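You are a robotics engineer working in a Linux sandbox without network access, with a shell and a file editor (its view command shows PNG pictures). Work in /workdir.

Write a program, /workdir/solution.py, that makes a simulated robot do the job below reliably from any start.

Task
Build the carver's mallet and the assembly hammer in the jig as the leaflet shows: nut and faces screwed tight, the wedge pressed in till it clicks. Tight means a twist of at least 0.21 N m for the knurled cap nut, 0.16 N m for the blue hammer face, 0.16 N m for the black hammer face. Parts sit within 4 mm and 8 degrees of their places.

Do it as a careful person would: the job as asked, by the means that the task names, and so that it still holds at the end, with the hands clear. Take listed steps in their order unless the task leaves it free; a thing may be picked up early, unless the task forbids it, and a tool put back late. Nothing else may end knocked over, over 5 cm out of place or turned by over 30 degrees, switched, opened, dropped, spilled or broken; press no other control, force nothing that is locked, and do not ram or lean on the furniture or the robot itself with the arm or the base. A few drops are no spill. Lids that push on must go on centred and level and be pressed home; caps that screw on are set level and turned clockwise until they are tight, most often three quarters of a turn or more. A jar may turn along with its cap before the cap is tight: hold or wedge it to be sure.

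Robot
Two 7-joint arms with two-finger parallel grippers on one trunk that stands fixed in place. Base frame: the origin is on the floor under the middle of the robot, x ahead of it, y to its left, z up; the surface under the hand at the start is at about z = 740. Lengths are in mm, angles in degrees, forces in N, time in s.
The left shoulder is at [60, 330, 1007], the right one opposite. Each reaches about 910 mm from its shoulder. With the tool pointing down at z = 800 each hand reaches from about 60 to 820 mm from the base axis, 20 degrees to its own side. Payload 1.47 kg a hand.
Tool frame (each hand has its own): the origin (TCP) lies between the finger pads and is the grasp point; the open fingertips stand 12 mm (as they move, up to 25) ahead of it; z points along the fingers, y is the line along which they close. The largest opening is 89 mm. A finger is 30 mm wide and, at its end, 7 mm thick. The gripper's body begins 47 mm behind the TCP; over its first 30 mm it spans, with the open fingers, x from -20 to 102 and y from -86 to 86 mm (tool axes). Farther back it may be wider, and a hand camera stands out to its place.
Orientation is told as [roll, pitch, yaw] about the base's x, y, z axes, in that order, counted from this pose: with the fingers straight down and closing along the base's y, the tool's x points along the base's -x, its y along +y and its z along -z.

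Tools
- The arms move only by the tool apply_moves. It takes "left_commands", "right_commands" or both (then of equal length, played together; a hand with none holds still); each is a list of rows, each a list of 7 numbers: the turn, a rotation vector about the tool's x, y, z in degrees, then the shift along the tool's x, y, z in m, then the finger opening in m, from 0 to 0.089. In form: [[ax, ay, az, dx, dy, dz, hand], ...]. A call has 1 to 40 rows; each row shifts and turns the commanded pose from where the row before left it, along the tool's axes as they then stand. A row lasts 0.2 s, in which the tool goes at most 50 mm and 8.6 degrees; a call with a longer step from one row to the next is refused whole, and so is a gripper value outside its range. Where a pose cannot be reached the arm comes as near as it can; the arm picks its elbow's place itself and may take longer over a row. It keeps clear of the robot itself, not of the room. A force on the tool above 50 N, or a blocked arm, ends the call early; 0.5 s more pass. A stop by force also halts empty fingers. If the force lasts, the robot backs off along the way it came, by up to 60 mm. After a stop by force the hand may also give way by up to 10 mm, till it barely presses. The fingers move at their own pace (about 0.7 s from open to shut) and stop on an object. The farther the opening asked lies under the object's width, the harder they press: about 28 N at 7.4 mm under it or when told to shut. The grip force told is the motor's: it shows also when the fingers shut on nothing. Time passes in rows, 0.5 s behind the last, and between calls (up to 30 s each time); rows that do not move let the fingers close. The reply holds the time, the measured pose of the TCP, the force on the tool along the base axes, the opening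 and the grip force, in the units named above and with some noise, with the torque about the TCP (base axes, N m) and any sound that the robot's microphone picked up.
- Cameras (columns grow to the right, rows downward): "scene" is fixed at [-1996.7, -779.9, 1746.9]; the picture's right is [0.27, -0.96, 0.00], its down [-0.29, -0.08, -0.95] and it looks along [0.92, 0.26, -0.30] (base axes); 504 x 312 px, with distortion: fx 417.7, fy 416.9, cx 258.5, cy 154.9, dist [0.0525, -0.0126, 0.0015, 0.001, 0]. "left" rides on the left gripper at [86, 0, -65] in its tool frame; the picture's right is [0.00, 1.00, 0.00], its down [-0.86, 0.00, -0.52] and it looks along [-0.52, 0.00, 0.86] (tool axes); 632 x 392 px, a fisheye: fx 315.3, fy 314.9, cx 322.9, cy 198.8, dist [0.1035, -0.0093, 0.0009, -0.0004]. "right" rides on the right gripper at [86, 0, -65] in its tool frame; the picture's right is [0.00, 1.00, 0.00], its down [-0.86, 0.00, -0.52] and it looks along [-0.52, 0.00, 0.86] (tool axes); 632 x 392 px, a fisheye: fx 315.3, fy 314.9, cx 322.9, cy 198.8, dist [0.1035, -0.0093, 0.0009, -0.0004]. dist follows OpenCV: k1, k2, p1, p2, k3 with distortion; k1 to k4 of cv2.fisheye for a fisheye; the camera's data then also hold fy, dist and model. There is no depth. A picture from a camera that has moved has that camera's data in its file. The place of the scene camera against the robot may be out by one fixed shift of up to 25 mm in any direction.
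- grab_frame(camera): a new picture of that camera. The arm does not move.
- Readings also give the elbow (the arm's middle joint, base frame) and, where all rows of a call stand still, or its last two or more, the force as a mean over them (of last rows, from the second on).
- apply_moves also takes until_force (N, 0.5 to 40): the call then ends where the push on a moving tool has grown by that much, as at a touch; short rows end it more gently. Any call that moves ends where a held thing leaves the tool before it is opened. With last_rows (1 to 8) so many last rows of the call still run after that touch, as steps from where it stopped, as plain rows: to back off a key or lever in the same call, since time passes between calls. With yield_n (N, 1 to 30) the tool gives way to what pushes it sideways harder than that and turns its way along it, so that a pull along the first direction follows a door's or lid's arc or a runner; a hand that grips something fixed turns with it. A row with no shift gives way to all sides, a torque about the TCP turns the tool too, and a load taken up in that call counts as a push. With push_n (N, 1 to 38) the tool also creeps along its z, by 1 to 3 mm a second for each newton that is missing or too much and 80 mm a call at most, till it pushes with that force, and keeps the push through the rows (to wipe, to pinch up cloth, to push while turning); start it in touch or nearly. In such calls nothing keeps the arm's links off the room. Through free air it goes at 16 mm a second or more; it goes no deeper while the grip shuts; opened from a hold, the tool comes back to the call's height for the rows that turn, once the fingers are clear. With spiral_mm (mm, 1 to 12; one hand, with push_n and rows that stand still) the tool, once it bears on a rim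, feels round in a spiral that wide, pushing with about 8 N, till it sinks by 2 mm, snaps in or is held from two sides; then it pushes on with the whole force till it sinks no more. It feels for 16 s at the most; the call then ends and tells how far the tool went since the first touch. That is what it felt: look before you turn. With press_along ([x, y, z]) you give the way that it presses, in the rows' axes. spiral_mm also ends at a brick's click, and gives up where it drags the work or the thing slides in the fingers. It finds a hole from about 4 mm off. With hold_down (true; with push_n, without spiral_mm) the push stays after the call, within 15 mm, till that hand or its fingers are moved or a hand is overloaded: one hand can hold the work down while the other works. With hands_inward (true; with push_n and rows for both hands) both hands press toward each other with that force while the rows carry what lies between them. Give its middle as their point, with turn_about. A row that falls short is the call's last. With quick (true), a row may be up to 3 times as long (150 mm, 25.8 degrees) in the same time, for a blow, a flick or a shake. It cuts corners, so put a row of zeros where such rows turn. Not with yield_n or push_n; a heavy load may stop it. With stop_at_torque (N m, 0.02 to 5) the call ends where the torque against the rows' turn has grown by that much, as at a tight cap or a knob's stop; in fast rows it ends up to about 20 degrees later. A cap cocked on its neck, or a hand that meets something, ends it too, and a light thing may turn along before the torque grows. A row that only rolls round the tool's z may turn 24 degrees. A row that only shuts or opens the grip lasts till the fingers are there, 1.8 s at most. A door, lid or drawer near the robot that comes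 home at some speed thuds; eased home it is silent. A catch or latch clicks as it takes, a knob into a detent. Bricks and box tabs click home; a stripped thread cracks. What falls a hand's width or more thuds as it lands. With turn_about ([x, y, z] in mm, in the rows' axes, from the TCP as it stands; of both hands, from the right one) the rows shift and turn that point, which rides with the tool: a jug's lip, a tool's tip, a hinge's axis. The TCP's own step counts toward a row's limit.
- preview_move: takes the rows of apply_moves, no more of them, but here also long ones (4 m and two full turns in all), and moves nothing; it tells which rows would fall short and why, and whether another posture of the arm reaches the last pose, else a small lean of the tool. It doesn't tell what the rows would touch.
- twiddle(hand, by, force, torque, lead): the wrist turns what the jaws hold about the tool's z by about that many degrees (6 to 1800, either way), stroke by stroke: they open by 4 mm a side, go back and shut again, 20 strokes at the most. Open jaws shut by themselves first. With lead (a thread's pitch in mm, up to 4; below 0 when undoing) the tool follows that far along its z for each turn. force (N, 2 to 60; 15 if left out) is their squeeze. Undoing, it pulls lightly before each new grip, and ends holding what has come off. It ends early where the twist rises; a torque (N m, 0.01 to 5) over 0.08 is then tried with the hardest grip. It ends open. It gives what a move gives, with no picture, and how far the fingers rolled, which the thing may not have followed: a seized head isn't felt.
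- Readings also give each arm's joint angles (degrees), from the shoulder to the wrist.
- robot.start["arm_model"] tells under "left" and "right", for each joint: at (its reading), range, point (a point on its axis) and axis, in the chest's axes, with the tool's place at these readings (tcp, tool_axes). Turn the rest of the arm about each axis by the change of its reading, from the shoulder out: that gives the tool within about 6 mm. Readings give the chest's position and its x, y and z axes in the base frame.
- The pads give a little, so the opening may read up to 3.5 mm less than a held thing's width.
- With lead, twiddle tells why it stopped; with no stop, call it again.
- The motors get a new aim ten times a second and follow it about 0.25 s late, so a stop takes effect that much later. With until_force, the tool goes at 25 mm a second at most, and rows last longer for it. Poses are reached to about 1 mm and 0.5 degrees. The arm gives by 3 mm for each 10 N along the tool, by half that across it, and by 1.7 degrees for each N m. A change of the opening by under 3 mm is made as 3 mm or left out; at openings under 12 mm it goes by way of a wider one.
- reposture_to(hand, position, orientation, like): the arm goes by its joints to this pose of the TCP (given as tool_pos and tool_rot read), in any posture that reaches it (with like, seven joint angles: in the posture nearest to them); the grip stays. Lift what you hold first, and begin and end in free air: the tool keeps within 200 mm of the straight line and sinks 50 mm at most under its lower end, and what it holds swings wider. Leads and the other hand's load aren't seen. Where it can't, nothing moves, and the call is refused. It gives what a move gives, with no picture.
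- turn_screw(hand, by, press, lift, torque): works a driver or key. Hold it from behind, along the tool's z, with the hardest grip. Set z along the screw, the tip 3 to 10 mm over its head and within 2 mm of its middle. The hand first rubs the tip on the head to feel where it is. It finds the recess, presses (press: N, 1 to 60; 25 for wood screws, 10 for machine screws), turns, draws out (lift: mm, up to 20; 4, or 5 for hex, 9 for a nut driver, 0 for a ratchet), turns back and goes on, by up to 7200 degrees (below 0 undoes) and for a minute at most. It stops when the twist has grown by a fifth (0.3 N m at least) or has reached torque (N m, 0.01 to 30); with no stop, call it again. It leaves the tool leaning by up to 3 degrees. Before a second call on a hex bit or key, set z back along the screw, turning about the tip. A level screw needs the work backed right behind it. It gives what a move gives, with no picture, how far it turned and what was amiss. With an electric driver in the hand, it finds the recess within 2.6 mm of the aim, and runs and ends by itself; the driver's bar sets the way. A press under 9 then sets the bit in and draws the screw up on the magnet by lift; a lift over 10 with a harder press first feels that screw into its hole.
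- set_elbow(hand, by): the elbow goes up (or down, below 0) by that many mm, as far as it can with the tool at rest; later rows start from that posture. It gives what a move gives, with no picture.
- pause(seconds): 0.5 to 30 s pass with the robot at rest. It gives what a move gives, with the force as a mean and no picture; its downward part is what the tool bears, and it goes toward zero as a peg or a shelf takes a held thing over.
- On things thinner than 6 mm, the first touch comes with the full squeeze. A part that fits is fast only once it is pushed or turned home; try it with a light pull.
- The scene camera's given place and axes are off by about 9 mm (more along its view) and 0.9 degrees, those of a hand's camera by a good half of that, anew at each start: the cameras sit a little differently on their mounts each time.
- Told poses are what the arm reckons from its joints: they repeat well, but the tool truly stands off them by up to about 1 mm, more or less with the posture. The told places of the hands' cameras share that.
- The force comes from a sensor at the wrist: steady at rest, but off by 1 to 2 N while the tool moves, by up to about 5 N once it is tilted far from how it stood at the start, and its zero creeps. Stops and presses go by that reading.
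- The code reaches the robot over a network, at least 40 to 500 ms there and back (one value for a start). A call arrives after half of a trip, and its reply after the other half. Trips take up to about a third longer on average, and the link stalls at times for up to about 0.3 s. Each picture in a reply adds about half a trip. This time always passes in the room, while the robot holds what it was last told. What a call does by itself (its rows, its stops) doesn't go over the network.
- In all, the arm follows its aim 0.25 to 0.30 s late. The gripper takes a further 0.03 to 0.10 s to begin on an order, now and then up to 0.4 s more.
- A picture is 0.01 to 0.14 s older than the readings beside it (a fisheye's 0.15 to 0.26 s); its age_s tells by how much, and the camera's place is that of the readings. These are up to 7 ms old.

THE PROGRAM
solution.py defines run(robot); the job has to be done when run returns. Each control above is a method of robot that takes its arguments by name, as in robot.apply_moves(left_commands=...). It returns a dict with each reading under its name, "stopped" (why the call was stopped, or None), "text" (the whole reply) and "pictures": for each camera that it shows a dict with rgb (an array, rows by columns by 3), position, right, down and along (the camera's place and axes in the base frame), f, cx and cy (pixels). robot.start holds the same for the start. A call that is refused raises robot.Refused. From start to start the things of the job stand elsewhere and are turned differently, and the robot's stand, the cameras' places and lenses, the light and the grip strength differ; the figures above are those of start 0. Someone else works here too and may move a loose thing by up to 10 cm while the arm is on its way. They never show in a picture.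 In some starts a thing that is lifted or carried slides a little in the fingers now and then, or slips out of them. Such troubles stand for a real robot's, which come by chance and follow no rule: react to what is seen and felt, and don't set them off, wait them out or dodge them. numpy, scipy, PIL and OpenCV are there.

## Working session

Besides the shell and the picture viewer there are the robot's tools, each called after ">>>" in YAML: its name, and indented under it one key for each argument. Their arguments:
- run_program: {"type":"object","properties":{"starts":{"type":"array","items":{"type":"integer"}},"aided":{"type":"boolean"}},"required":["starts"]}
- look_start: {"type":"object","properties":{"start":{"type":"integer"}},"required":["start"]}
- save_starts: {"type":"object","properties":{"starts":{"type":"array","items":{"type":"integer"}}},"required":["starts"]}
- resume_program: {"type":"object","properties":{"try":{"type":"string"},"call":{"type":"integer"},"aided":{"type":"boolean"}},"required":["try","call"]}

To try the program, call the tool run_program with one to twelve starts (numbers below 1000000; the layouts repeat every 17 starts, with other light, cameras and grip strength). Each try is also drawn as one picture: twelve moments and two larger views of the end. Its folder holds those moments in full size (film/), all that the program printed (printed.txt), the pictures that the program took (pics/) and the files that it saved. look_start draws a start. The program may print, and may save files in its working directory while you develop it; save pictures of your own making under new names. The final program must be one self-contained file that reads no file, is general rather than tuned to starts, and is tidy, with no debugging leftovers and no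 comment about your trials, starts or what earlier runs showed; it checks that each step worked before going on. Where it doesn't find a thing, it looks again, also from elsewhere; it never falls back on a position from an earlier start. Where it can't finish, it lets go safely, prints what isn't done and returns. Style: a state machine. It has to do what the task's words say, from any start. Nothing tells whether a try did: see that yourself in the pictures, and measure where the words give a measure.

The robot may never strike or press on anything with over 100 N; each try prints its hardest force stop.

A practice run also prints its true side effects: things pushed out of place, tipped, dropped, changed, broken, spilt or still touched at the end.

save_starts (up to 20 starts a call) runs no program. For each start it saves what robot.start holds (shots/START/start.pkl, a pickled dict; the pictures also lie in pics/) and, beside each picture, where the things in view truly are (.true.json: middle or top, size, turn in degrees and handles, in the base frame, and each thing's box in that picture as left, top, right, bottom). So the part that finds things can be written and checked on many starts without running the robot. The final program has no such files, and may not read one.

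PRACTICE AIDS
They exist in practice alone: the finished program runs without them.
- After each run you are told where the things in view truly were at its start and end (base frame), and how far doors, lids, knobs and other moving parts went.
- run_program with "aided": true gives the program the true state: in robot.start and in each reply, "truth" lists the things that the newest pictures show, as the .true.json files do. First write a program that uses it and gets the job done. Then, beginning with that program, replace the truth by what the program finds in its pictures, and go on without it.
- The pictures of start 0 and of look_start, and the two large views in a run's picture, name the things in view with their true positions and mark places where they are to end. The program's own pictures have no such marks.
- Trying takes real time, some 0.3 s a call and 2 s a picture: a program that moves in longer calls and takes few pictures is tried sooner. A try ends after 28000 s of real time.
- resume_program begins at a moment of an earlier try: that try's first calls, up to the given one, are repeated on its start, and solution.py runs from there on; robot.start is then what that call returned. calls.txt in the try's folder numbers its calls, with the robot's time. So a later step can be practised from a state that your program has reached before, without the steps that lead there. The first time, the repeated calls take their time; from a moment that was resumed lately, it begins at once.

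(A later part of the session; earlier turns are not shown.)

View /workdir/v/a.png

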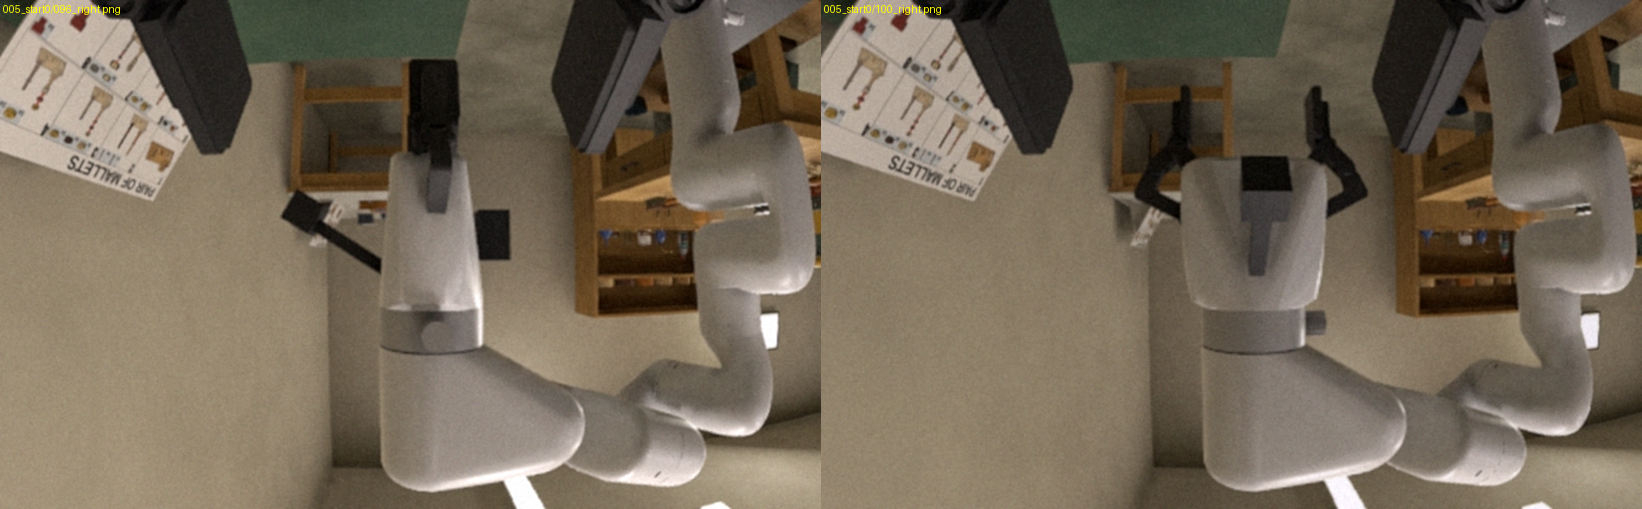

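```bash
cd /workdir && ls -la . src runs v | head -120
```

```text
.:
total 144
drwxr-xr-x  8 agent agent  4096 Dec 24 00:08 .
drwxr-xr-x 22 root  root   4096 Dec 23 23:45 ..
-rw-r--r--  1 agent agent   407 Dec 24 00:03 ba0.pkl
-rw-r--r--  1 agent agent  3147 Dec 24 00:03 ba0.py
-rw-r--r--  1 agent agent   341 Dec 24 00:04 cal0.pkl
-rw-r--r--  1 agent agent   341 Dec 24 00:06 cal1.pkl
-rw-r--r--  1 agent agent  1479 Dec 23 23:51 cam.py
-rw-r--r--  1 agent agent  4484 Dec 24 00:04 ds.py
-rw-r--r--  1 agent agent   653 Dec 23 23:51 e1.py
-rw-r--r--  1 agent agent  1835 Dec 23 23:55 e2.py
-rw-r--r--  1 agent agent  3002 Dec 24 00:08 e3.py
-rw-r--r--  1 agent agent  1394 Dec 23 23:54 kin.py
-rw-r--r--  1 agent agent   621 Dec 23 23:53 mont.py
-rw-r--r--  1 agent agent  2708 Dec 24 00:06 o0
drwxr-xr-x  2 agent agent  4096 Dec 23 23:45 pics
drwxr-xr-x  6 agent agent  4096 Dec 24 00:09 runs
drwxr-xr-x 19 agent agent  4096 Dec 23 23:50 shots
-rw-r--r--  1 agent agent 26464 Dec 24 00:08 solution.py
drwxr-xr-x  2 agent agent  4096 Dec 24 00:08 src
drwxr-xr-x  3 agent agent  4096 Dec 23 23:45 start0
-rw-r--r--  1 agent agent   585 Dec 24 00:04 t1.py
-rw-r--r--  1 agent agent  1460 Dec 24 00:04 t2.py
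-rw-r--r--  1 agent agent  1195 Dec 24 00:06 t3.py
-rw-r--r--  1 agent agent  4383 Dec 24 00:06 t4.py
-rw-r--r--  1 agent agent   726 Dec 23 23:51 tab.py
drwxr-xr-x  2 agent agent  4096 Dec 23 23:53 v
-rw-r--r--  1 agent agent  2631 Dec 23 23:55 xlib.py

runs:
total 24
drwxr-xr-x 6 agent agent 4096 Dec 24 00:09 .
drwxr-xr-x 8 agent agent 4096 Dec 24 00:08 ..
drwxr-xr-x 3 agent agent 4096 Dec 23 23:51 002_start1
drwxr-xr-x 4 agent agent 4096 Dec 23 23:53 003_start0
drwxr-xr-x 4 agent agent 4096 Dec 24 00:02 004_start0
drwxr-xr-x 4 agent agent 4096 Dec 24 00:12 005_start0

src:
total 44
drwxr-xr-x 2 agent agent 4096 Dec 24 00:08 .
drwxr-xr-x 8 agent agent 4096 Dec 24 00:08 ..
-rw-r--r-- 1 agent agent 2082 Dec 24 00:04 00_base.py
-rw-r--r-- 1 agent agent 5710 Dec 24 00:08 10_shape.py
-rw-r--r-- 1 agent agent 4828 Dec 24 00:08 15_parts.py
-rw-r--r-- 1 agent agent 5739 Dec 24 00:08 20_view.py
-rw-r--r-- 1 agent agent 5103 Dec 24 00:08 30_kin.py

v:
total 13020
drwxr-xr-x 2 agent agent    4096 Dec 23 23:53 .
drwxr-xr-x 8 agent agent    4096 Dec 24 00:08 ..
-rw-r--r-- 1 agent agent 1079558 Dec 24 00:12 a.png
-rw-r--r-- 1 agent agent 1539906 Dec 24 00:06 b.png
-rw-r--r-- 1 agent agent 3720424 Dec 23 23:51 m0.png
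-rw-r--r-- 1 agent agent 3829309 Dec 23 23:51 m1.png
-rw-r--r-- 1 agent agent 3149453 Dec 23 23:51 m2.png
```

```bash
cd /workdir && cat src/00_base.py src/10_shape.py src/15_parts.py
```

```text
"""Builds the carver's mallet and the assembly hammer in their jig.

Lengths are mm, angles degrees, forces N. A pose is a 4 x 4 matrix.
"""
import itertools
from dataclasses import dataclass

import cv2
import numpy as np
from scipy.optimize import least_squares
from scipy.spatial.transform import Rotation

HANDS = ("left", "right")
X, Y, Z = np.eye(3)


# ---------------------------------------------------------------- geometry

def shift(x=0.0, y=0.0, z=0.0):
    pose = np.eye(4)
    pose[:3, 3] = x, y, z
    return pose


def turn(axis, angle=1.0):
    pose = np.eye(4)
    pose[:3, :3] = cv2.Rodrigues(np.radians(angle) * np.asarray(axis, float))[0]
    return pose


def nudge(step):
    """The pose of three shifts and a rotation vector."""
    pose = turn(step[3:6])
    pose[:3, 3] = step[:3]
    return pose


def rotvec(pose):
    return Rotation.from_matrix(pose[:3, :3]).as_rotvec(degrees=True)


def inverse(pose):
    out = np.eye(4)
    out[:3, :3] = pose[:3, :3].T
    out[:3, 3] = -pose[:3, 3] @ pose[:3, :3]
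    return out


def carry(pose, points):
    return np.asarray(points) @ pose[:3, :3].T + pose[:3, 3]


def place(pose):
    return pose[:3, 3].copy()


def moved(pose, offset):
    return shift(*offset) @ pose


def length(vectors):
    return np.linalg.norm(vectors, axis=-1)


def unit(vectors):
    return vectors / np.maximum(length(vectors), 1e-9)[..., None]


def dot(a, b):
    return np.sum(a * b, axis=-1)


def heading(vector):
    return np.degrees(np.arctan2(vector[1], vector[0]))


def angle_between(a, b):
    return np.degrees(np.arccos(np.clip(dot(unit(a), unit(b)), -1, 1)))


def blend(a, b, share):
    """The pose that lies this share of the straight way from a to b."""
    pose = a @ turn(rotvec(inverse(a) @ b), share)
    pose[:3, 3] += share * (place(b) - place(a))
    return pose


POINTING_DOWN = turn(Y, 180)


def read_pose(reply, hand):
    pose = shift(*reply[hand + "_tool_pos"])
    pose[:3, :3] = Rotation.from_euler("xyz", reply[hand + "_tool_rot"], degrees=True).as_matrix()
    return pose @ POINTING_DOWN


# ------------------------------------------------------------------ shapes

def oval(a, b, power, count):
    """Points and outward normals round a superellipse."""
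    phi = np.arange(count) * 2 * np.pi / count
    way = np.stack([np.cos(phi), np.sin(phi)], axis=1)
    way /= (np.sum(abs(way) ** power, axis=1) ** (1 / power))[:, None]
    normal = unit(np.sign(way) * abs(way) ** (power - 1) / (a, b))
    return np.c_[way * (a, b), np.zeros(count)], np.c_[normal, np.zeros(count)]


class Shape:
    """A rigid thing: the edges that a camera sees of it and the room that it fills."""

    RAY_STEPS = np.r_[1.5:12:1.5, 12:60:3, 60:140:5]

    def __init__(self, spacing=2.0):
        self.spacing = spacing
        self.edges = np.zeros((0, 13))
        self.skins = []
        self.solids = []
        self.hollows = []

    def add_edge(self, points, tangents, normal_a, normal_b, rounding=0.0):
        columns = np.broadcast_arrays(points, tangents, normal_a, normal_b)
        self.edges = np.r_[self.edges, np.c_[np.hstack(columns), np.full(len(points), rounding)]]

    def add_line(self, start, end, normal_a=Z, normal_b=Z, rounding=0.0):
        start, way = np.asarray(start, float), np.subtract(end, start)
        count = max(2, int(length(way) / self.spacing))
        shares = (np.arange(count)[:, None] + 0.8) / (count + 0.6)
        self.add_edge(start + shares * way, unit(way), normal_a, normal_b, rounding)

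    def add_rim(self, centre, a, b, facing, side, power=2, rounding=0.0):
        """An oval edge. Facing: 1 up, -1 down, 0 painted on a wall. Side: 1 outer, -1 bore, 0 painted on a face."""
        points, out = oval(a, b, power, max(16, int(np.pi * (a + b) / self.spacing)))
        flat, wall = facing * Z, side * out
        self.add_edge(points + centre, np.cross(Z, out), flat if facing else wall, wall if side else flat, rounding)

    def add_loft(self, sections, power=2, pose=np.eye(4), hollow=False):
        """A body through oval sections (z, half width in x, half width in y)."""
        z, a, b = np.array(sections, float).T
        back = inverse(pose)

        def depth(points):
            p = carry(back, points)
            half_x, half_y = np.interp(p[..., 2], z, a), np.interp(p[..., 2], z, b)
            x, y = abs(p[..., 0]) + 1e-6, abs(p[..., 1]) + 1e-6
            share = ((x / half_x) ** power + (y / half_y) ** power) ** (1 / power)
            return np.minimum(np.hypot(x, y) * (1 / share - 1), np.minimum(p[..., 2] - z[0], z[-1] - p[..., 2]))

        (self.hollows if hollow else self.solids).append(depth)
        if not hollow:
            levels = np.linspace(z[0] + 1, z[-1] - 1, max(2, int((z[-1] - z[0]) / self.spacing)))
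            grid = np.array([oval(np.interp(h, z, a), np.interp(h, z, b), power, 48)[0] + h * Z for h in levels])
            grid = carry(pose, grid)
            around = np.roll(grid, -1, axis=1) - np.roll(grid, 1, axis=1)
            self.skins.append((grid, unit(np.cross(around, np.gradient(grid, axis=0)))))

    def add_turned(self, profile, pose=np.eye(4), hollow=False):
        self.add_loft([(z, radius, radius) for z, radius in profile], 2, pose, hollow)

    def add_box(self, low, high, rounding=0.0, edges=True):
        middle, half = np.add(low, high) / 2, np.subtract(high, low) / 2
        self.solids.append(lambda points: np.min(half - abs(points - middle), axis=-1))
        if edges:
            for (along, u, v), s, t in itertools.product(((X, Y, Z), (Y, Z, X), (Z, X, Y)), (-1, 1), (-1, 1)):
                centre = middle + (s * u + t * v) * half
                self.add_line(centre - along * half, centre + along * half, s * u, t * v, rounding)

    def depth(self, points):
        """About how far the points lie inside the thing; below zero outside."""
        inside = np.max([solid(points) for solid in self.solids], axis=0)
        for hollow in self.hollows:
            inside = np.minimum(inside, -hollow(points))
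        return inside

    def hides(self, points, eye, margin):
        rays = points[:, None] + unit(eye - points)[:, None] * self.RAY_STEPS[:, None]
        return np.max(self.depth(rays), axis=1) > -margin

    def outline(self, eye):
        """Points, tangents and weights of the edges that are seen from there."""
        points, tangents, normal_a, normal_b, rounding = np.hsplit(self.edges, [3, 6, 9, 12])
        sight = unit(eye - points)
        front_a, front_b = dot(normal_a, sight), dot(normal_b, sight)
        painted = dot(normal_a, normal_b) > 0.99
        crease = (front_a > 0) & (front_b > 0)
        corner = normal_a + normal_b
        grazing = unit(np.cross(tangents, sight))
        grazing *= np.sign(dot(grazing, corner))[:, None]
        points = points + rounding * (np.where(crease[:, None], unit(corner), grazing) - corner)
        seen = np.maximum(front_a, front_b) > np.where(painted, 0.25, 0.0)
        found = [(points[seen], tangents[seen], np.where(crease & ~painted, 0.3, 1.0)[seen])]
        for grid, normals in self.skins:
            front = dot(normals, eye - grid)
            i, j = np.nonzero(front * np.roll(front, -1, axis=1) < 0)
            k = (j + 1) % grid.shape[1]
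            share = (front[i, j] / (front[i, j] - front[i, k]))[:, None]
            limb = grid[i, j] * (1 - share) + grid[i, k] * share
            normal = normals[i, j] * (1 - share) + normals[i, k] * share
            found.append((limb, unit(np.cross(normal, eye - limb)), np.ones(len(limb))))
        points, tangents, weights = (np.concatenate(column) for column in zip(*found))
        seen = ~self.hides(points, eye, -0.35 - 1.5 * np.clip(self.depth(points), 0, 1.2))
        return points[seen], tangents[seen], weights[seen]


# ------------------------------------------------------------------- parts
# A part's z is its axis in the assembly and starts at the side that goes on first.
# Oval parts are wide along y. The jig's x points away from the robot.

PLATE_TOP, SOCKET_TOP = 10.3, 52.3
MALLET_SOCKET, HAMMER_SOCKET = (50.0, 70.3), (-45.8, -70.2)
MALLET_SHOULDER, SPINDLE_END, MALLET_END = 118.0, 222.0, 235.0
HAMMER_SHOULDER, HAMMER_END = 180.5, 237.0
HEAD_AXIS, HEAD_END, STUD_END = 22.0, 45.0, 54.0
BLADE = 19.0


def jig_shape():
    shape = Shape(3.0)
    shape.add_box((-100.3, -115.3, 0), (100.3, 115.3, PLATE_TOP), 0.3)
    shape.edges = shape.edges[shape.edges[:, 2] > PLATE_TOP - 0.01]
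    for x, y in itertools.product((-91.7, 91.7), (-106.6, 106.6)):
        shape.add_rim((x, y, PLATE_TOP + 0.3), 4.2, 4.2, 1, 0)
    card = PLATE_TOP + 0.8
    for x in (-80.5, -20.0):
        shape.add_line((x, 101.4, card), (x, -29.2, card))
    for y in (101.4, 60.5, 42.6, 32.2, 14.4, 4.2, -29.2):
        shape.add_line((-73, y, card), (-27, y, card))
    for (x, y), a, b, power in ((MALLET_SOCKET, 16.7, 16.7, 2), (HAMMER_SOCKET, 12.3, 16.8, 2.9)):
        shape.add_turned([(PLATE_TOP, 31.6), (SOCKET_TOP, 31.6)], shift(x, y))
        shape.add_loft([(PLATE_TOP, a, b), (SOCKET_TOP + 5, a, b)], power, shift(x, y), hollow=True)
        shape.add_rim((x, y, SOCKET_TOP), 31.6, 31.6, 1, 1)
        shape.add_rim((x, y, SOCKET_TOP), a, b, 1, 0, power)
    return shape


def mallet_handle_shape():
    shape = Shape(2.5)
    shape.add_turned([(0, 13.5), (3, 15.9), (40, 16.1), (60, 15.6), (85, 13.5), (102, 13.3), (115, 15.9),
                      (MALLET_SHOULDER, 15.9)])
    shape.add_turned([(MALLET_SHOULDER, 9), (217.6, 9), (SPINDLE_END, 4.5)])
    shape.add_turned([(SPINDLE_END, 3.3), (MALLET_END, 3.3)])
    shape.add_rim(0 * Z, 15.9, 15.9, -1, 1, rounding=4.0)
    shape.add_rim(MALLET_SHOULDER * Z, 15.9, 15.9, 1, 1)
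    shape.add_rim(217.6 * Z, 9, 9, 1, 1)
    shape.add_rim(MALLET_END * Z, 3.3, 3.3, 1, 1)
    return shape


def hammer_handle_shape():
    shape = Shape(2.5)
    shape.add_loft([(0, 11.7, 16.1), (45, 11.7, 16.1), (90, 10.2, 14.5), (130, 9.3, 12), (155, 9.3, 12.2),
                    (175, 11.7, 15.6), (HAMMER_SHOULDER, 11.7, 15.6)], 2.8)
    shape.add_loft([(HAMMER_SHOULDER, 8.6, 11.9), (HAMMER_END, 8.6, 11.9)], 2.8)
    shape.add_rim(0 * Z, 11.7, 16.1, -1, 1, 2.8, 3.4)
    shape.add_rim(HAMMER_SHOULDER * Z, 11.7, 15.6, 1, 1, 2.8)
    shape.add_rim(HAMMER_END * Z, 8.6, 11.9, 1, 1, 2.8, 2.5)
    return shape


def ring_shape(height, top, bottom, bore=(9.6, 9.6), power=2, rounding=0.0):
    shape = Shape(1.8)
    shape.add_loft([(0, *bottom), (height, *top)], power)
    shape.add_loft([(-5, *bore), (height + 5, *bore)], power, hollow=True)
    for z, facing, outer in ((0, -1, bottom), (height, 1, top)):
        shape.add_rim(z * Z, *outer, facing, 1, power, rounding)
        shape.add_rim(z * Z, *bore, facing, -1, power, rounding)
    return shape


def nut_shape():
    shape = Shape(1.5)
    shape.add_turned([(0, 15.8), (13.4, 15.8), (16.2, 14), (18.4, 8), (19.8, 1)])
    shape.add_rim(0 * Z, 15.8, 15.8, -1, 1)
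    shape.add_rim(13.4 * Z, 15.8, 15.8, 1, 0)
    return shape


def face_shape():
    shape = Shape()
    shape.add_turned([(0, 22.9), (21.5, 22.9), (24, 20.5)])
    shape.add_rim(0 * Z, 22.9, 22.9, -1, 1, rounding=0.6)
    shape.add_rim(24 * Z, 22.9, 22.9, 1, 1, rounding=4.0)
    return shape


def wedge_shape():
    shape = Shape(1.2)
    shape.add_box((-6.9, -15.9, BLADE), (6.9, 15.9, 33), 1.4)
    shape.add_box((-0.5, -9.6, 0), (0.5, 9.6, BLADE + 4))
    return shape


def head_shape():
    shape = Shape()
    barrel = [(-HEAD_END, 22.8), (-22, 25), (0, 25.3), (22, 25), (HEAD_END, 22.8)]
    for end in (-1, 1):
        shape.add_rim(end * HEAD_END * Z, 22.8, 22.8, end, 1, rounding=3.0)
        shape.add_rim(end * STUD_END * Z, 3.1, 3.1, end, 1)
        shape.add_rim(end * 32.9 * Z, 23.8, 23.8, 0, 1)
        shape.add_rim(end * 40.2 * Z, 23.2, 23.2, 0, 1)
    lying = shift(z=HEAD_AXIS) @ turn(X, 90)
    shape.edges[:, :12] = (shape.edges[:, :12].reshape(-1, 4, 3) @ lying[:3, :3].T).reshape(-1, 12)
    shape.edges[:, 2] = np.clip(shape.edges[:, 2] + HEAD_AXIS, 0, 2 * HEAD_AXIS)
    shape.add_turned(barrel, lying)
    shape.add_turned([(-STUD_END, 3.1), (STUD_END, 3.1)], lying)
    shape.hollows.append(lambda points: abs(points[..., 2] - HEAD_AXIS) - HEAD_AXIS)
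    skin = shape.skins[0][0]
    skin[..., 2] = np.clip(skin[..., 2], 0, 2 * HEAD_AXIS)
    for z, facing in ((0, -1), (2 * HEAD_AXIS, 1)):
        shape.add_rim(z * Z, 9.0, 12.4, facing, 0, 2.9)
    return shape


def block_shape():
    shape = Shape(3.0)
    shape.add_box((-25, -30, 0), (25, 30, 24), 0.5)
    for x in (-3, 3):
        shape.add_line((x, -30, 24), (x, 30, 24))
    return shape
```

```bash
cd /workdir && cat src/20_view.py src/30_kin.py; cat ds.py; cat e3.py
```

```text
# ----------------------------------------------------------------- cameras

def fingertip(opening):
    """How far the fingertips stand ahead of the TCP: they swing on 55 mm links."""
    return np.sqrt(55.0 ** 2 - (opening / 2 - 8.9) ** 2) - 30.0


class Camera:
    """A hand's fisheye, with corrections to the mount and lens that the robot tells."""

    DOUBT = np.array([4, 4, 4, 0.6, 0.6, 0.6, 1.0, 1.0, 1.0])

    def __init__(self, picture, tool):
        told = shift(*picture["position"])
        axes = np.array([picture["right"], picture["down"], picture["along"]]).T
        told[:3, :3] = Rotation.from_matrix(axes).as_matrix()
        self.told_mount = inverse(tool) @ told
        self.focal = np.array([picture["f"], picture["fy"]])
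        self.centre = np.array([picture["cx"], picture["cy"]])
        self.distortion = np.r_[1.0, picture["dist"]][::-1]
        self.correction = np.zeros(len(self.DOUBT))

    @property
    def mount(self):
        return self.told_mount @ nudge(self.correction)

    def pixels(self, points):
        radius = np.hypot(points[..., 0], points[..., 1]) + 1e-9
        theta = np.arctan2(radius, points[..., 2])
        scale = theta * np.polyval(self.distortion, np.minimum(theta, 1.5) ** 2) / radius
        focal, centre = self.focal + self.correction[6], self.centre + self.correction[7:9]
        return points[..., :2] * scale[..., None] * focal + centre


def sample(image, pixels, outside=0):
    flat = pixels.reshape(len(pixels), -1, 2).astype(np.float32)
    values = cv2.remap(image, flat, None, cv2.INTER_LINEAR, borderValue=[outside] * 4)
    return values.reshape(pixels.shape[:-1] + image.shape[2:])


class View:
    """One picture of a hand's camera, taken at rest."""

    def __init__(self, camera, rgb, tool, opening):
        self.camera, self.tool = camera, tool
        self.rgb = cv2.GaussianBlur(np.asarray(rgb, np.float32), (0, 0), 0.7)
        self.noise = 0.3 + np.median(length(np.diff(self.rgb, axis=1)))
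        self.fingers = Shape()
        tip = fingertip(opening)
        for side in (-1, 1):
            for thickness, front, back in ((8, tip, -50), (20, tip - 25, -50), (45, tip - 50, -50)):
                near, far = sorted((side * opening / 2, side * (opening / 2 + thickness)))
                self.fingers.add_box((-15.5, near, back), (15.5, far, front), edges=False)

    @property
    def pose(self):
        return self.tool @ self.camera.mount

    def pixels(self, points):
        return self.camera.pixels(carry(inverse(self.pose), points))

    def shows(self, points, others=()):
        """Which points lie in the picture, with neither the fingers nor the other (shape, pose) before them."""
        pixels = self.pixels(points)
        seen = np.all((pixels > 4) & (pixels < np.array(self.rgb.shape[1::-1]) - 5), axis=-1)
        for shape, pose in [(self.fingers, self.tool), *others]:
            back = inverse(pose)
            seen &= ~shape.hides(carry(back, points), place(back @ self.pose), 0.5)
        return seen

    def trace(self, shape, pose, others=()):
        """The visible outline of a shape: its points, their pixels, the normals there, and weights."""
        points, tangents, weights = shape.outline(place(inverse(pose) @ self.pose))
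        seen = self.shows(carry(pose, points), others)
        points, tangents = points[seen], tangents[seen]
        pixels = self.pixels(carry(pose, points))
        way = unit(self.pixels(carry(pose, points + 0.1 * tangents)) - pixels)
        return points, pixels, way[:, ::-1] * (1, -1), weights[seen]

    def nearest_edges(self, pixels, normals, reach):
        """For each pixel the distance along its normal to the likeliest edge, and how clear that is."""
        steps = np.arange(-np.ceil(reach) - 1.5, np.ceil(reach) + 1.6, 0.5)
        line = pixels[:, None] + steps[:, None] * normals[:, None]
        aside = (normals[:, ::-1] * (1, -1))[:, None]
        before, middle, after = (sample(self.rgb, line + k * aside) for k in (-1.3, 0, 1.3))
        colour = (before + middle + after) / 3
        slope = length(colour[:, 2:] - colour[:, :-2])
        askew = length(after - before)[:, 2:-2] / 2.6
        left, top, right, steps = slope[:, :-2], slope[:, 1:-1], slope[:, 2:], steps[2:-2]
        peak = (top >= left) & (top > right) & (top > 1.5 * askew)
        clear = peak * np.clip(top / self.noise - 1.0, 0, None)
        best = np.argmax(np.sqrt(clear) * np.exp(-(steps / reach) ** 2), axis=1)
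        left, top, right, clear = (a[np.arange(len(best)), best] for a in (left, top, right, clear))
        offsets = steps[best] + 0.25 * (left - right) / np.minimum(left - 2 * top + right, -1e-6)
        return np.where(clear > 0, offsets, 0.0), clear / (clear + 1.0)


@dataclass
class Match:
    """Outline points of a shape and the picture's edges that they belong on."""
    view: View
    points: np.ndarray
    targets: np.ndarray
    normals: np.ndarray
    weights: np.ndarray
    clear: np.ndarray

    def gaps(self, pose):
        return dot(self.view.pixels(carry(pose, self.points)) - self.targets, self.normals)

    def support(self, pose):
        return np.sum(self.weights * np.minimum(2 * self.clear, 1) * np.exp(-(self.gaps(pose) / 1.3) ** 2))


def match_outline(view, shape, pose, reach, others=()):
    points, pixels, normals, weights = view.trace(shape, pose, others)
    if len(points) < 8:
        return None
    offsets, clear = view.nearest_edges(pixels, normals, reach)
    return Match(view, points, pixels + offsets[:, None] * normals, normals, weights, clear)


def soften(gaps, scale):
    """Residuals whose squares give the Cauchy loss."""
    return np.sign(gaps) * scale * np.sqrt(np.log1p((gaps / scale) ** 2))


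# -------------------------------------------------------------- kinematics

def spins(axis, angles):
    """Rotation matrices about one axis for many angles in radians."""
    cross = np.cross(np.eye(3), axis)
    angles = np.asarray(angles)[..., None, None]
    return np.eye(3) + np.sin(angles) * cross + (1 - np.cos(angles)) * cross @ cross


def apply(matrices, vectors):
    return (matrices @ vectors[..., None])[..., 0]


class Chain:
    """An arm whose joints turn about z and y by turns when it stands upright."""

    AXES = (Z, Y, Z, Y, Z, Y, Z)
    COMFORT = np.array([(-130, 130), (-70, 95), (-110, 110), (34, 152), (-168, 168), (-75, 135), (-168, 168)])

    def __init__(self, start, hand):
        model = start["arm_model"][hand]
        pose = shift(*start["chest position"])
        pose[:3, :3] = np.transpose(start["chest axes"])
        points, signs = [], []
        for point, axis, angle, upright in zip(model["point"], model["axis"], model["at"], self.AXES):
            points.append(carry(pose, point))
            signs.append(np.sign(pose[:3, :3] @ axis @ upright))
            pose = pose @ shift(*point) @ turn(unit(np.array(axis)), -angle) @ inverse(shift(*point))
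        self.signs = np.array(signs)
        self.shoulder = points[1]
        self.upper, self.fore = points[3] - points[1], points[5] - points[3]
        self.hand = carry(pose, model["tcp"]) - points[5]
        self.tool_axes = Rotation.from_matrix(pose[:3, :3] @ np.transpose(model["tool_axes"])).as_matrix()
        limits = np.array(model["range"])
        self.low = np.maximum(limits[:, 0] + 5, self.COMFORT[:, 0])
        self.high = np.minimum(limits[:, 1] - 5, self.COMFORT[:, 1])

    def forward(self, postures):
        """Tool poses, elbows and wrists for rows of joint angles."""
        angles = np.radians(np.atleast_2d(postures) * self.signs)
        turns = list(itertools.accumulate((spins(a, q) for a, q in zip(self.AXES, angles.T)), np.matmul))
        elbows = self.shoulder + turns[2] @ self.upper
        wrists = elbows + turns[3] @ self.fore
        tools = np.tile(np.eye(4), (len(angles), 1, 1))
        tools[:, :3, :3], tools[:, :3, 3] = turns[6] @ self.tool_axes, wrists + turns[5] @ self.hand
        return tools, elbows, wrists

    def postures(self, tool):
        """All rows of joint angles that give this pose, for a sweep of the last joint."""
        q7 = np.radians(np.tile(np.arange(self.low[6], self.high[6], 2.0), 2))
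        branch = np.repeat((-1, 1), len(q7) // 2)
        hand = tool[:3, :3] @ self.tool_axes.T @ spins(Z, -q7)
        span = place(tool) - hand @ self.hand - self.shoulder
        upper, fore = length(self.upper), length(self.fore)
        straight = np.arctan2(self.upper[0], self.upper[2]) - np.arctan2(self.fore[0], self.fore[2])
        with np.errstate(invalid="ignore"):
            q4 = straight + np.arccos((dot(span, span) - upper ** 2 - fore ** 2) / (2 * upper * fore))
            in_fore = spins(Y, -q4) @ self.upper + self.fore
            in_hand = apply(hand.transpose(0, 2, 1), span)
            q6 = branch * np.arccos(in_fore[:, 2] / np.hypot(in_hand[:, 0], in_hand[:, 2]))
        q6 -= np.arctan2(in_hand[:, 0], in_hand[:, 2])
        bent = apply(spins(Y, q6), in_hand)
        q5 = np.arctan2(0, in_fore[:, 0]) - np.arctan2(bent[:, 1], bent[:, 0])
        arm = hand @ spins(Y, -q6) @ spins(Z, -q5) @ spins(Y, -q4)
        q1, q3 = np.arctan2(arm[:, 1, 2], arm[:, 0, 2]), np.arctan2(arm[:, 2, 1], -arm[:, 2, 0])
        q2 = np.arccos(np.clip(arm[:, 2, 2], -1, 1))
        angles = np.r_[np.c_[q1, q2, q3, q4, q5, q6, q7], np.c_[q1 + np.pi, -q2, q3 + np.pi, q4, q5, q6, q7]]
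        angles = (np.degrees(angles[np.isfinite(angles).all(axis=1)]) * self.signs + 180) % 360 - 180
        return angles[np.all((angles >= self.low) & (angles <= self.high), axis=1)]

    def strain(self, postures):
        """How awkward postures are: the elbow swung out, or a joint near its end."""
        room = np.minimum(postures - self.low, self.high - postures)
        return (postures[..., 2] / 45) ** 2 + (postures[..., 4] / 140) ** 2 + np.sum(np.exp(-room / 10), axis=-1)

    def nearest(self, tool, like, within=40):
        """The posture for this pose that a short straight move from another leads to, or None."""
        postures = self.postures(tool)
        if len(postures):
            best = postures[np.argmin(length(postures - like))]
            if np.max(abs(best - like)) < within:
                return best
        return None

    def easiest(self, tool, count=3):
        """A few clearly different postures for this pose, the least strained first."""
        postures, found = self.postures(tool), []
        while len(postures) and len(found) < count:
            found.append(postures[np.argmin(self.strain(postures))])
            postures = postures[np.max(abs(postures - found[-1]), axis=1) > 25]
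        return found


def aimed(yaw, tilt):
    """A tool that leans from straight down towards a heading, with its camera on that side."""
    return turn(Z, yaw) @ turn(Y, -tilt) @ turn(X, 180)


# dataset of run 004 as Views
import glob,re,pickle,json
from PIL import Image
for f in sorted(glob.glob('src/[0-2]*.py')): exec(compile(open(f).read(),f,'exec'))
np.set_printoptions(precision=2,suppress=True,linewidth=170)
def load004():
    st=pickle.load(open('shots/0/start.pkl','rb'))
    cams={h:Camera(st['pictures'][h],read_pose(st,h)) for h in HANDS}
    T=[]
    for l in open('runs/004_start0/printed.txt'):
        if l.startswith('repo'):
            m=re.search(r' t [\d.]+ (\[.*?\]) (\[.*?\])',l);T.append(read_pose({'a_tool_pos':eval(m[1]),'a_tool_rot':eval(m[2])},'a'))
    V={}
    for f in sorted(glob.glob('runs/004_start0/pics/*_[lr]*.png'))[2:]:
        j=json.load(open(f[:-3]+'json'));h='left' if 'left' in f else 'right';n=int(f.split('/')[-1][:3])
        t=min(T,key=lambda t:length(place(t@cams[h].mount)-j['position'])+100*length((t@cams[h].mount)[:3,2]-j['along']))
        o={143:70,145:50,147:30,149:15,151:0}.get(n,88.8)
        V[n]=View(cams[h],np.array(Image.open(f).convert('RGB')),t,o);V[n].raw=np.array(Image.open(f).convert('RGB'))
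    return cams,V
def orth(v,pose,x0,x1,y0,y1,s,grid=10):
    A,B=np.meshgrid(np.arange(x1,x0,-s),np.arange(y1,y0,-s),indexing='ij')
    im=cv2.remap(v.raw,v.pixels(carry(pose,np.dstack([A,B,0*A]))).astype(np.float32),None,cv2.INTER_CUBIC)
    for x in np.arange(np.ceil(x0/grid)*grid,x1,grid):
        for y in np.arange(np.ceil(y0/grid)*grid,y1,grid): cv2.circle(im,(int(round((y1-y)/s)),int(round((x1-x)/s))),1,(0,255,255),-1)
        cv2.putText(im,'%d'%x,(0,int((x1-x)/s)+4),0,.35,(255,255,255))
    for y in np.arange(np.ceil(y0/grid)*grid,y1,grid): cv2.putText(im,'%d'%y,(int((y1-y)/s)-8,10),0,.35,(255,255,255))
    return im
def save(f,rows):
    rows=[np.hstack(r) for r in rows];w=max(r.shape[1] for r in rows)
    Image.fromarray(np.vstack([np.pad(r,((0,0),(0,w-r.shape[1]),(0,0))) for r in rows]).astype(np.uint8)).save(f)
def draw(v,items,sc=2,crop=None):
    im=cv2.resize(v.raw,None,fx=sc,fy=sc,interpolation=cv2.INTER_CUBIC);allp=[]
    for sh,po in items:
        _,px,_,w=v.trace(sh,po);allp.append(px)
        for p,k in zip(px,w): cv2.circle(im,tuple(int(round(x)) for x in((p+.5)*sc-.5)*16),10,(0,255,255) if k>.5 else (255,0,255),-1,cv2.LINE_AA,4)
    if crop:
        a=np.concatenate(allp);c=((a.min(0)+a.max(0))/2*sc) if len(a) else np.array(im.shape[1::-1])/2
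        im=cv2.getRectSubPix(im,crop,(float(int(c[0]))+.5,float(int(c[1]))+.5))
    return np.ascontiguousarray(im[::-1,::-1])
def freefit(make,par,pose,sig,views,cams=None,sched=(4,3,2,1.5,1.5),others=(),lens=1,fixed=()):
    """Gauss-Newton with free shape parameters (nearest-outline linearisation)."""
    from scipy.spatial import cKDTree
    par=dict(par);names=[n for n in par if n not in fixed];sig=np.array(sig,float)+1e-6;tot=np.zeros(6)
    for reach in sched:
        sh=make(**par);M=[m for m in(match_outline(v,sh,pose,reach,others) for v in views) if m]
        g=np.concatenate([m.gaps(pose) for m in M]);w=np.concatenate([m.weights*m.clear for m in M])/(1+(g/(reach/3))**2)
        J=[];pri=[];cur=[]
        for i in range(6):J.append((np.concatenate([m.gaps(pose@nudge(np.eye(6)[i]*.01)) for m in M])-g)/.01);pri.append(sig[i]);cur.append(tot[i])
        for n in names:
            s2=make(**{**par,n:par[n]+.05});col=[]
            for m in M:
                p2,t2,_=s2.outline(place(inverse(pose)@m.view.pose));d,i=cKDTree(p2).query(m.points);e=p2[i]-m.points;e-=t2[i]*dot(e,t2[i])[:,None];e[length(e)>.2]=0
                col.append(dot(m.view.pixels(carry(pose,m.points+e))-m.view.pixels(carry(pose,m.points)),m.normals)/.05)
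            J.append(np.concatenate(col));pri.append(1);cur.append(0)
        for c in (cams or {}).values():
            for i in range(9):
                c.correction[i]+=.01;J.append((np.concatenate([m.gaps(pose) for m in M])-g)/.01);c.correction[i]-=.01;pri.append(c.DOUBT[i]*(lens if i>5 else 1));cur.append(c.correction[i])
        J=np.array(J).T;P=np.diag(1/np.array(pri)**2)
        d=-np.linalg.solve(J.T@(J*w[:,None])+P,J.T@(g*w)+P@cur)
        pose=pose@nudge(d[:6]);tot+=d[:6]
        for k,n in enumerate(names):par[n]+=d[6+k]
        for k,c in enumerate((cams or {}).values()):c.correction+=d[6+len(names)+9*k:][:9]
    print('n',len(M),'med',np.median(abs(g[w>.05])).round(3),'sup',round(sum(m.support(pose) for m in M)/sum(m.weights.sum() for m in M),3),place(pose),pose[:3,0],pose[:3,2],{k:round(float(v),2) for k,v in par.items()})
    return par,pose
import pickle
def run(robot):
    ch={h:Chain(robot.start,h) for h in HANDS};cams={h:Camera(robot.start['pictures'][h],read_pose(robot.start,h)) for h in HANDS}
    st={'r':robot.start};shots=[]
    def repo(h,T):
        q=ch[h].easiest(T)
        if not q:print('no ik',place(T));return False
        try: r=robot.reposture_to(hand=h,position=place(T).tolist(),orientation=Rotation.from_matrix((T@POINTING_DOWN)[:3,:3]).as_euler('xyz',degrees=True).tolist(),like=q[0].tolist())
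        except robot.Refused as e: print('refused',q[0].round(),e);return False
        print(h,q[0].round(),r[h+'_joint angles'],'dt',round(r['time']-st['r']['time'],1),'dq',abs(q[0]-st['r'][h+'_joint angles']).max().round());st['r']=r
        return True
    def pic(h,tag):
        r=robot.pause(seconds=0.5);st['r']=r;g=robot.grab_frame(camera=h)
        shots.append((tag,h,{k:v for k,v in r.items() if k!='pictures'},g['pictures'][h],g['truth']));return g
    def see(h,t,d,yaw,tilt,tag):
        T=aimed(yaw,tilt);T=moved(T,np.array(t)-carry(T@cams[h].mount,[0,0,d]))
        if repo(h,T):return pic(h,tag)
    park={h:shift(330,s*520,1100)@aimed(s*35,0) for h,s in zip(HANDS,(1,-1))}
    J=np.array([620,-50,750.])
    for h,o in(('left','right'),('right','left')):
        repo(o,park[o]);az=heading(J-ch[h].shoulder)
        for yaw,tilt,d in[(0,35,270),(0,55,220),(0,15,200),(50,30,230),(100,0,240),(150,-10,260),(-50,30,230),(-100,0,240),(-150,-10,260),(-150,-30,260)]:
            see(h,J,d,az+yaw,tilt,'jig')
        if h=='left':
            for t,yaw,tilt in(([780,250,800],0,70),([780,420,800],20,80),([780,150,800],-10,60)):
                g=see(h,t,330,yaw,tilt,'leaf')
            repo(h,shift(700,250,860)@aimed(0,45));g=pic(h,'leaf')
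            print([t for t in g['truth'] if 'leaf' in t['name']] if isinstance(g['truth'],list) else g['truth'])
    g=see('right',[470,-350,752],130,0,30,'block');print(g['truth'][-2:])
    # hands
    repo('left',shift(450,170,1000)@aimed(0,0))
    see('right',[470,170,1110],300,90,120,'hand')
    repo('left',shift(450,170,1000)@aimed(-90,0));pic('right','hand')
    repo('left',park['left'])
    # touch tests
    for h,y in(('right',-560),('left',500)):
      for tilt,o in((0,89),(0,50),(45,50),(30,50)):
        T=shift(480,y,790)@aimed(0,tilt);repo(h,T)
        robot.apply_moves(**{h+'_commands':[[0,0,0,0,0,0,o/1000]]})
        d=T[:3,:3].T@[0,0,-.001]
        robot.apply_moves(**{h+'_commands':[[0,0,0,*(d*15),o/1000]]})
        r=robot.apply_moves(**{h+'_commands':[[0,0,0,*d,o/1000]]*30},until_force=3)
        print('touch',tilt,o,r[h+'_tool_pos'],r[h+'_contact_force'],r['stopped'],'model',round(740+fingertip(o)*np.cos(np.radians(tilt))+15*np.sin(np.radians(tilt)),1))
        r=robot.pause(seconds=.5);print('  ',r[h+'_tool_pos'],r[h+'_contact_force'],r[h+'_moment'])
        st['r']=r=robot.apply_moves(**{h+'_commands':[[0,0,0,*(d*-30),o/1000]]});print('  ',r[h+'_tool_pos'],r[h+'_contact_force'])
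    pickle.dump(shots,open('shots.pkl','wb'))
```

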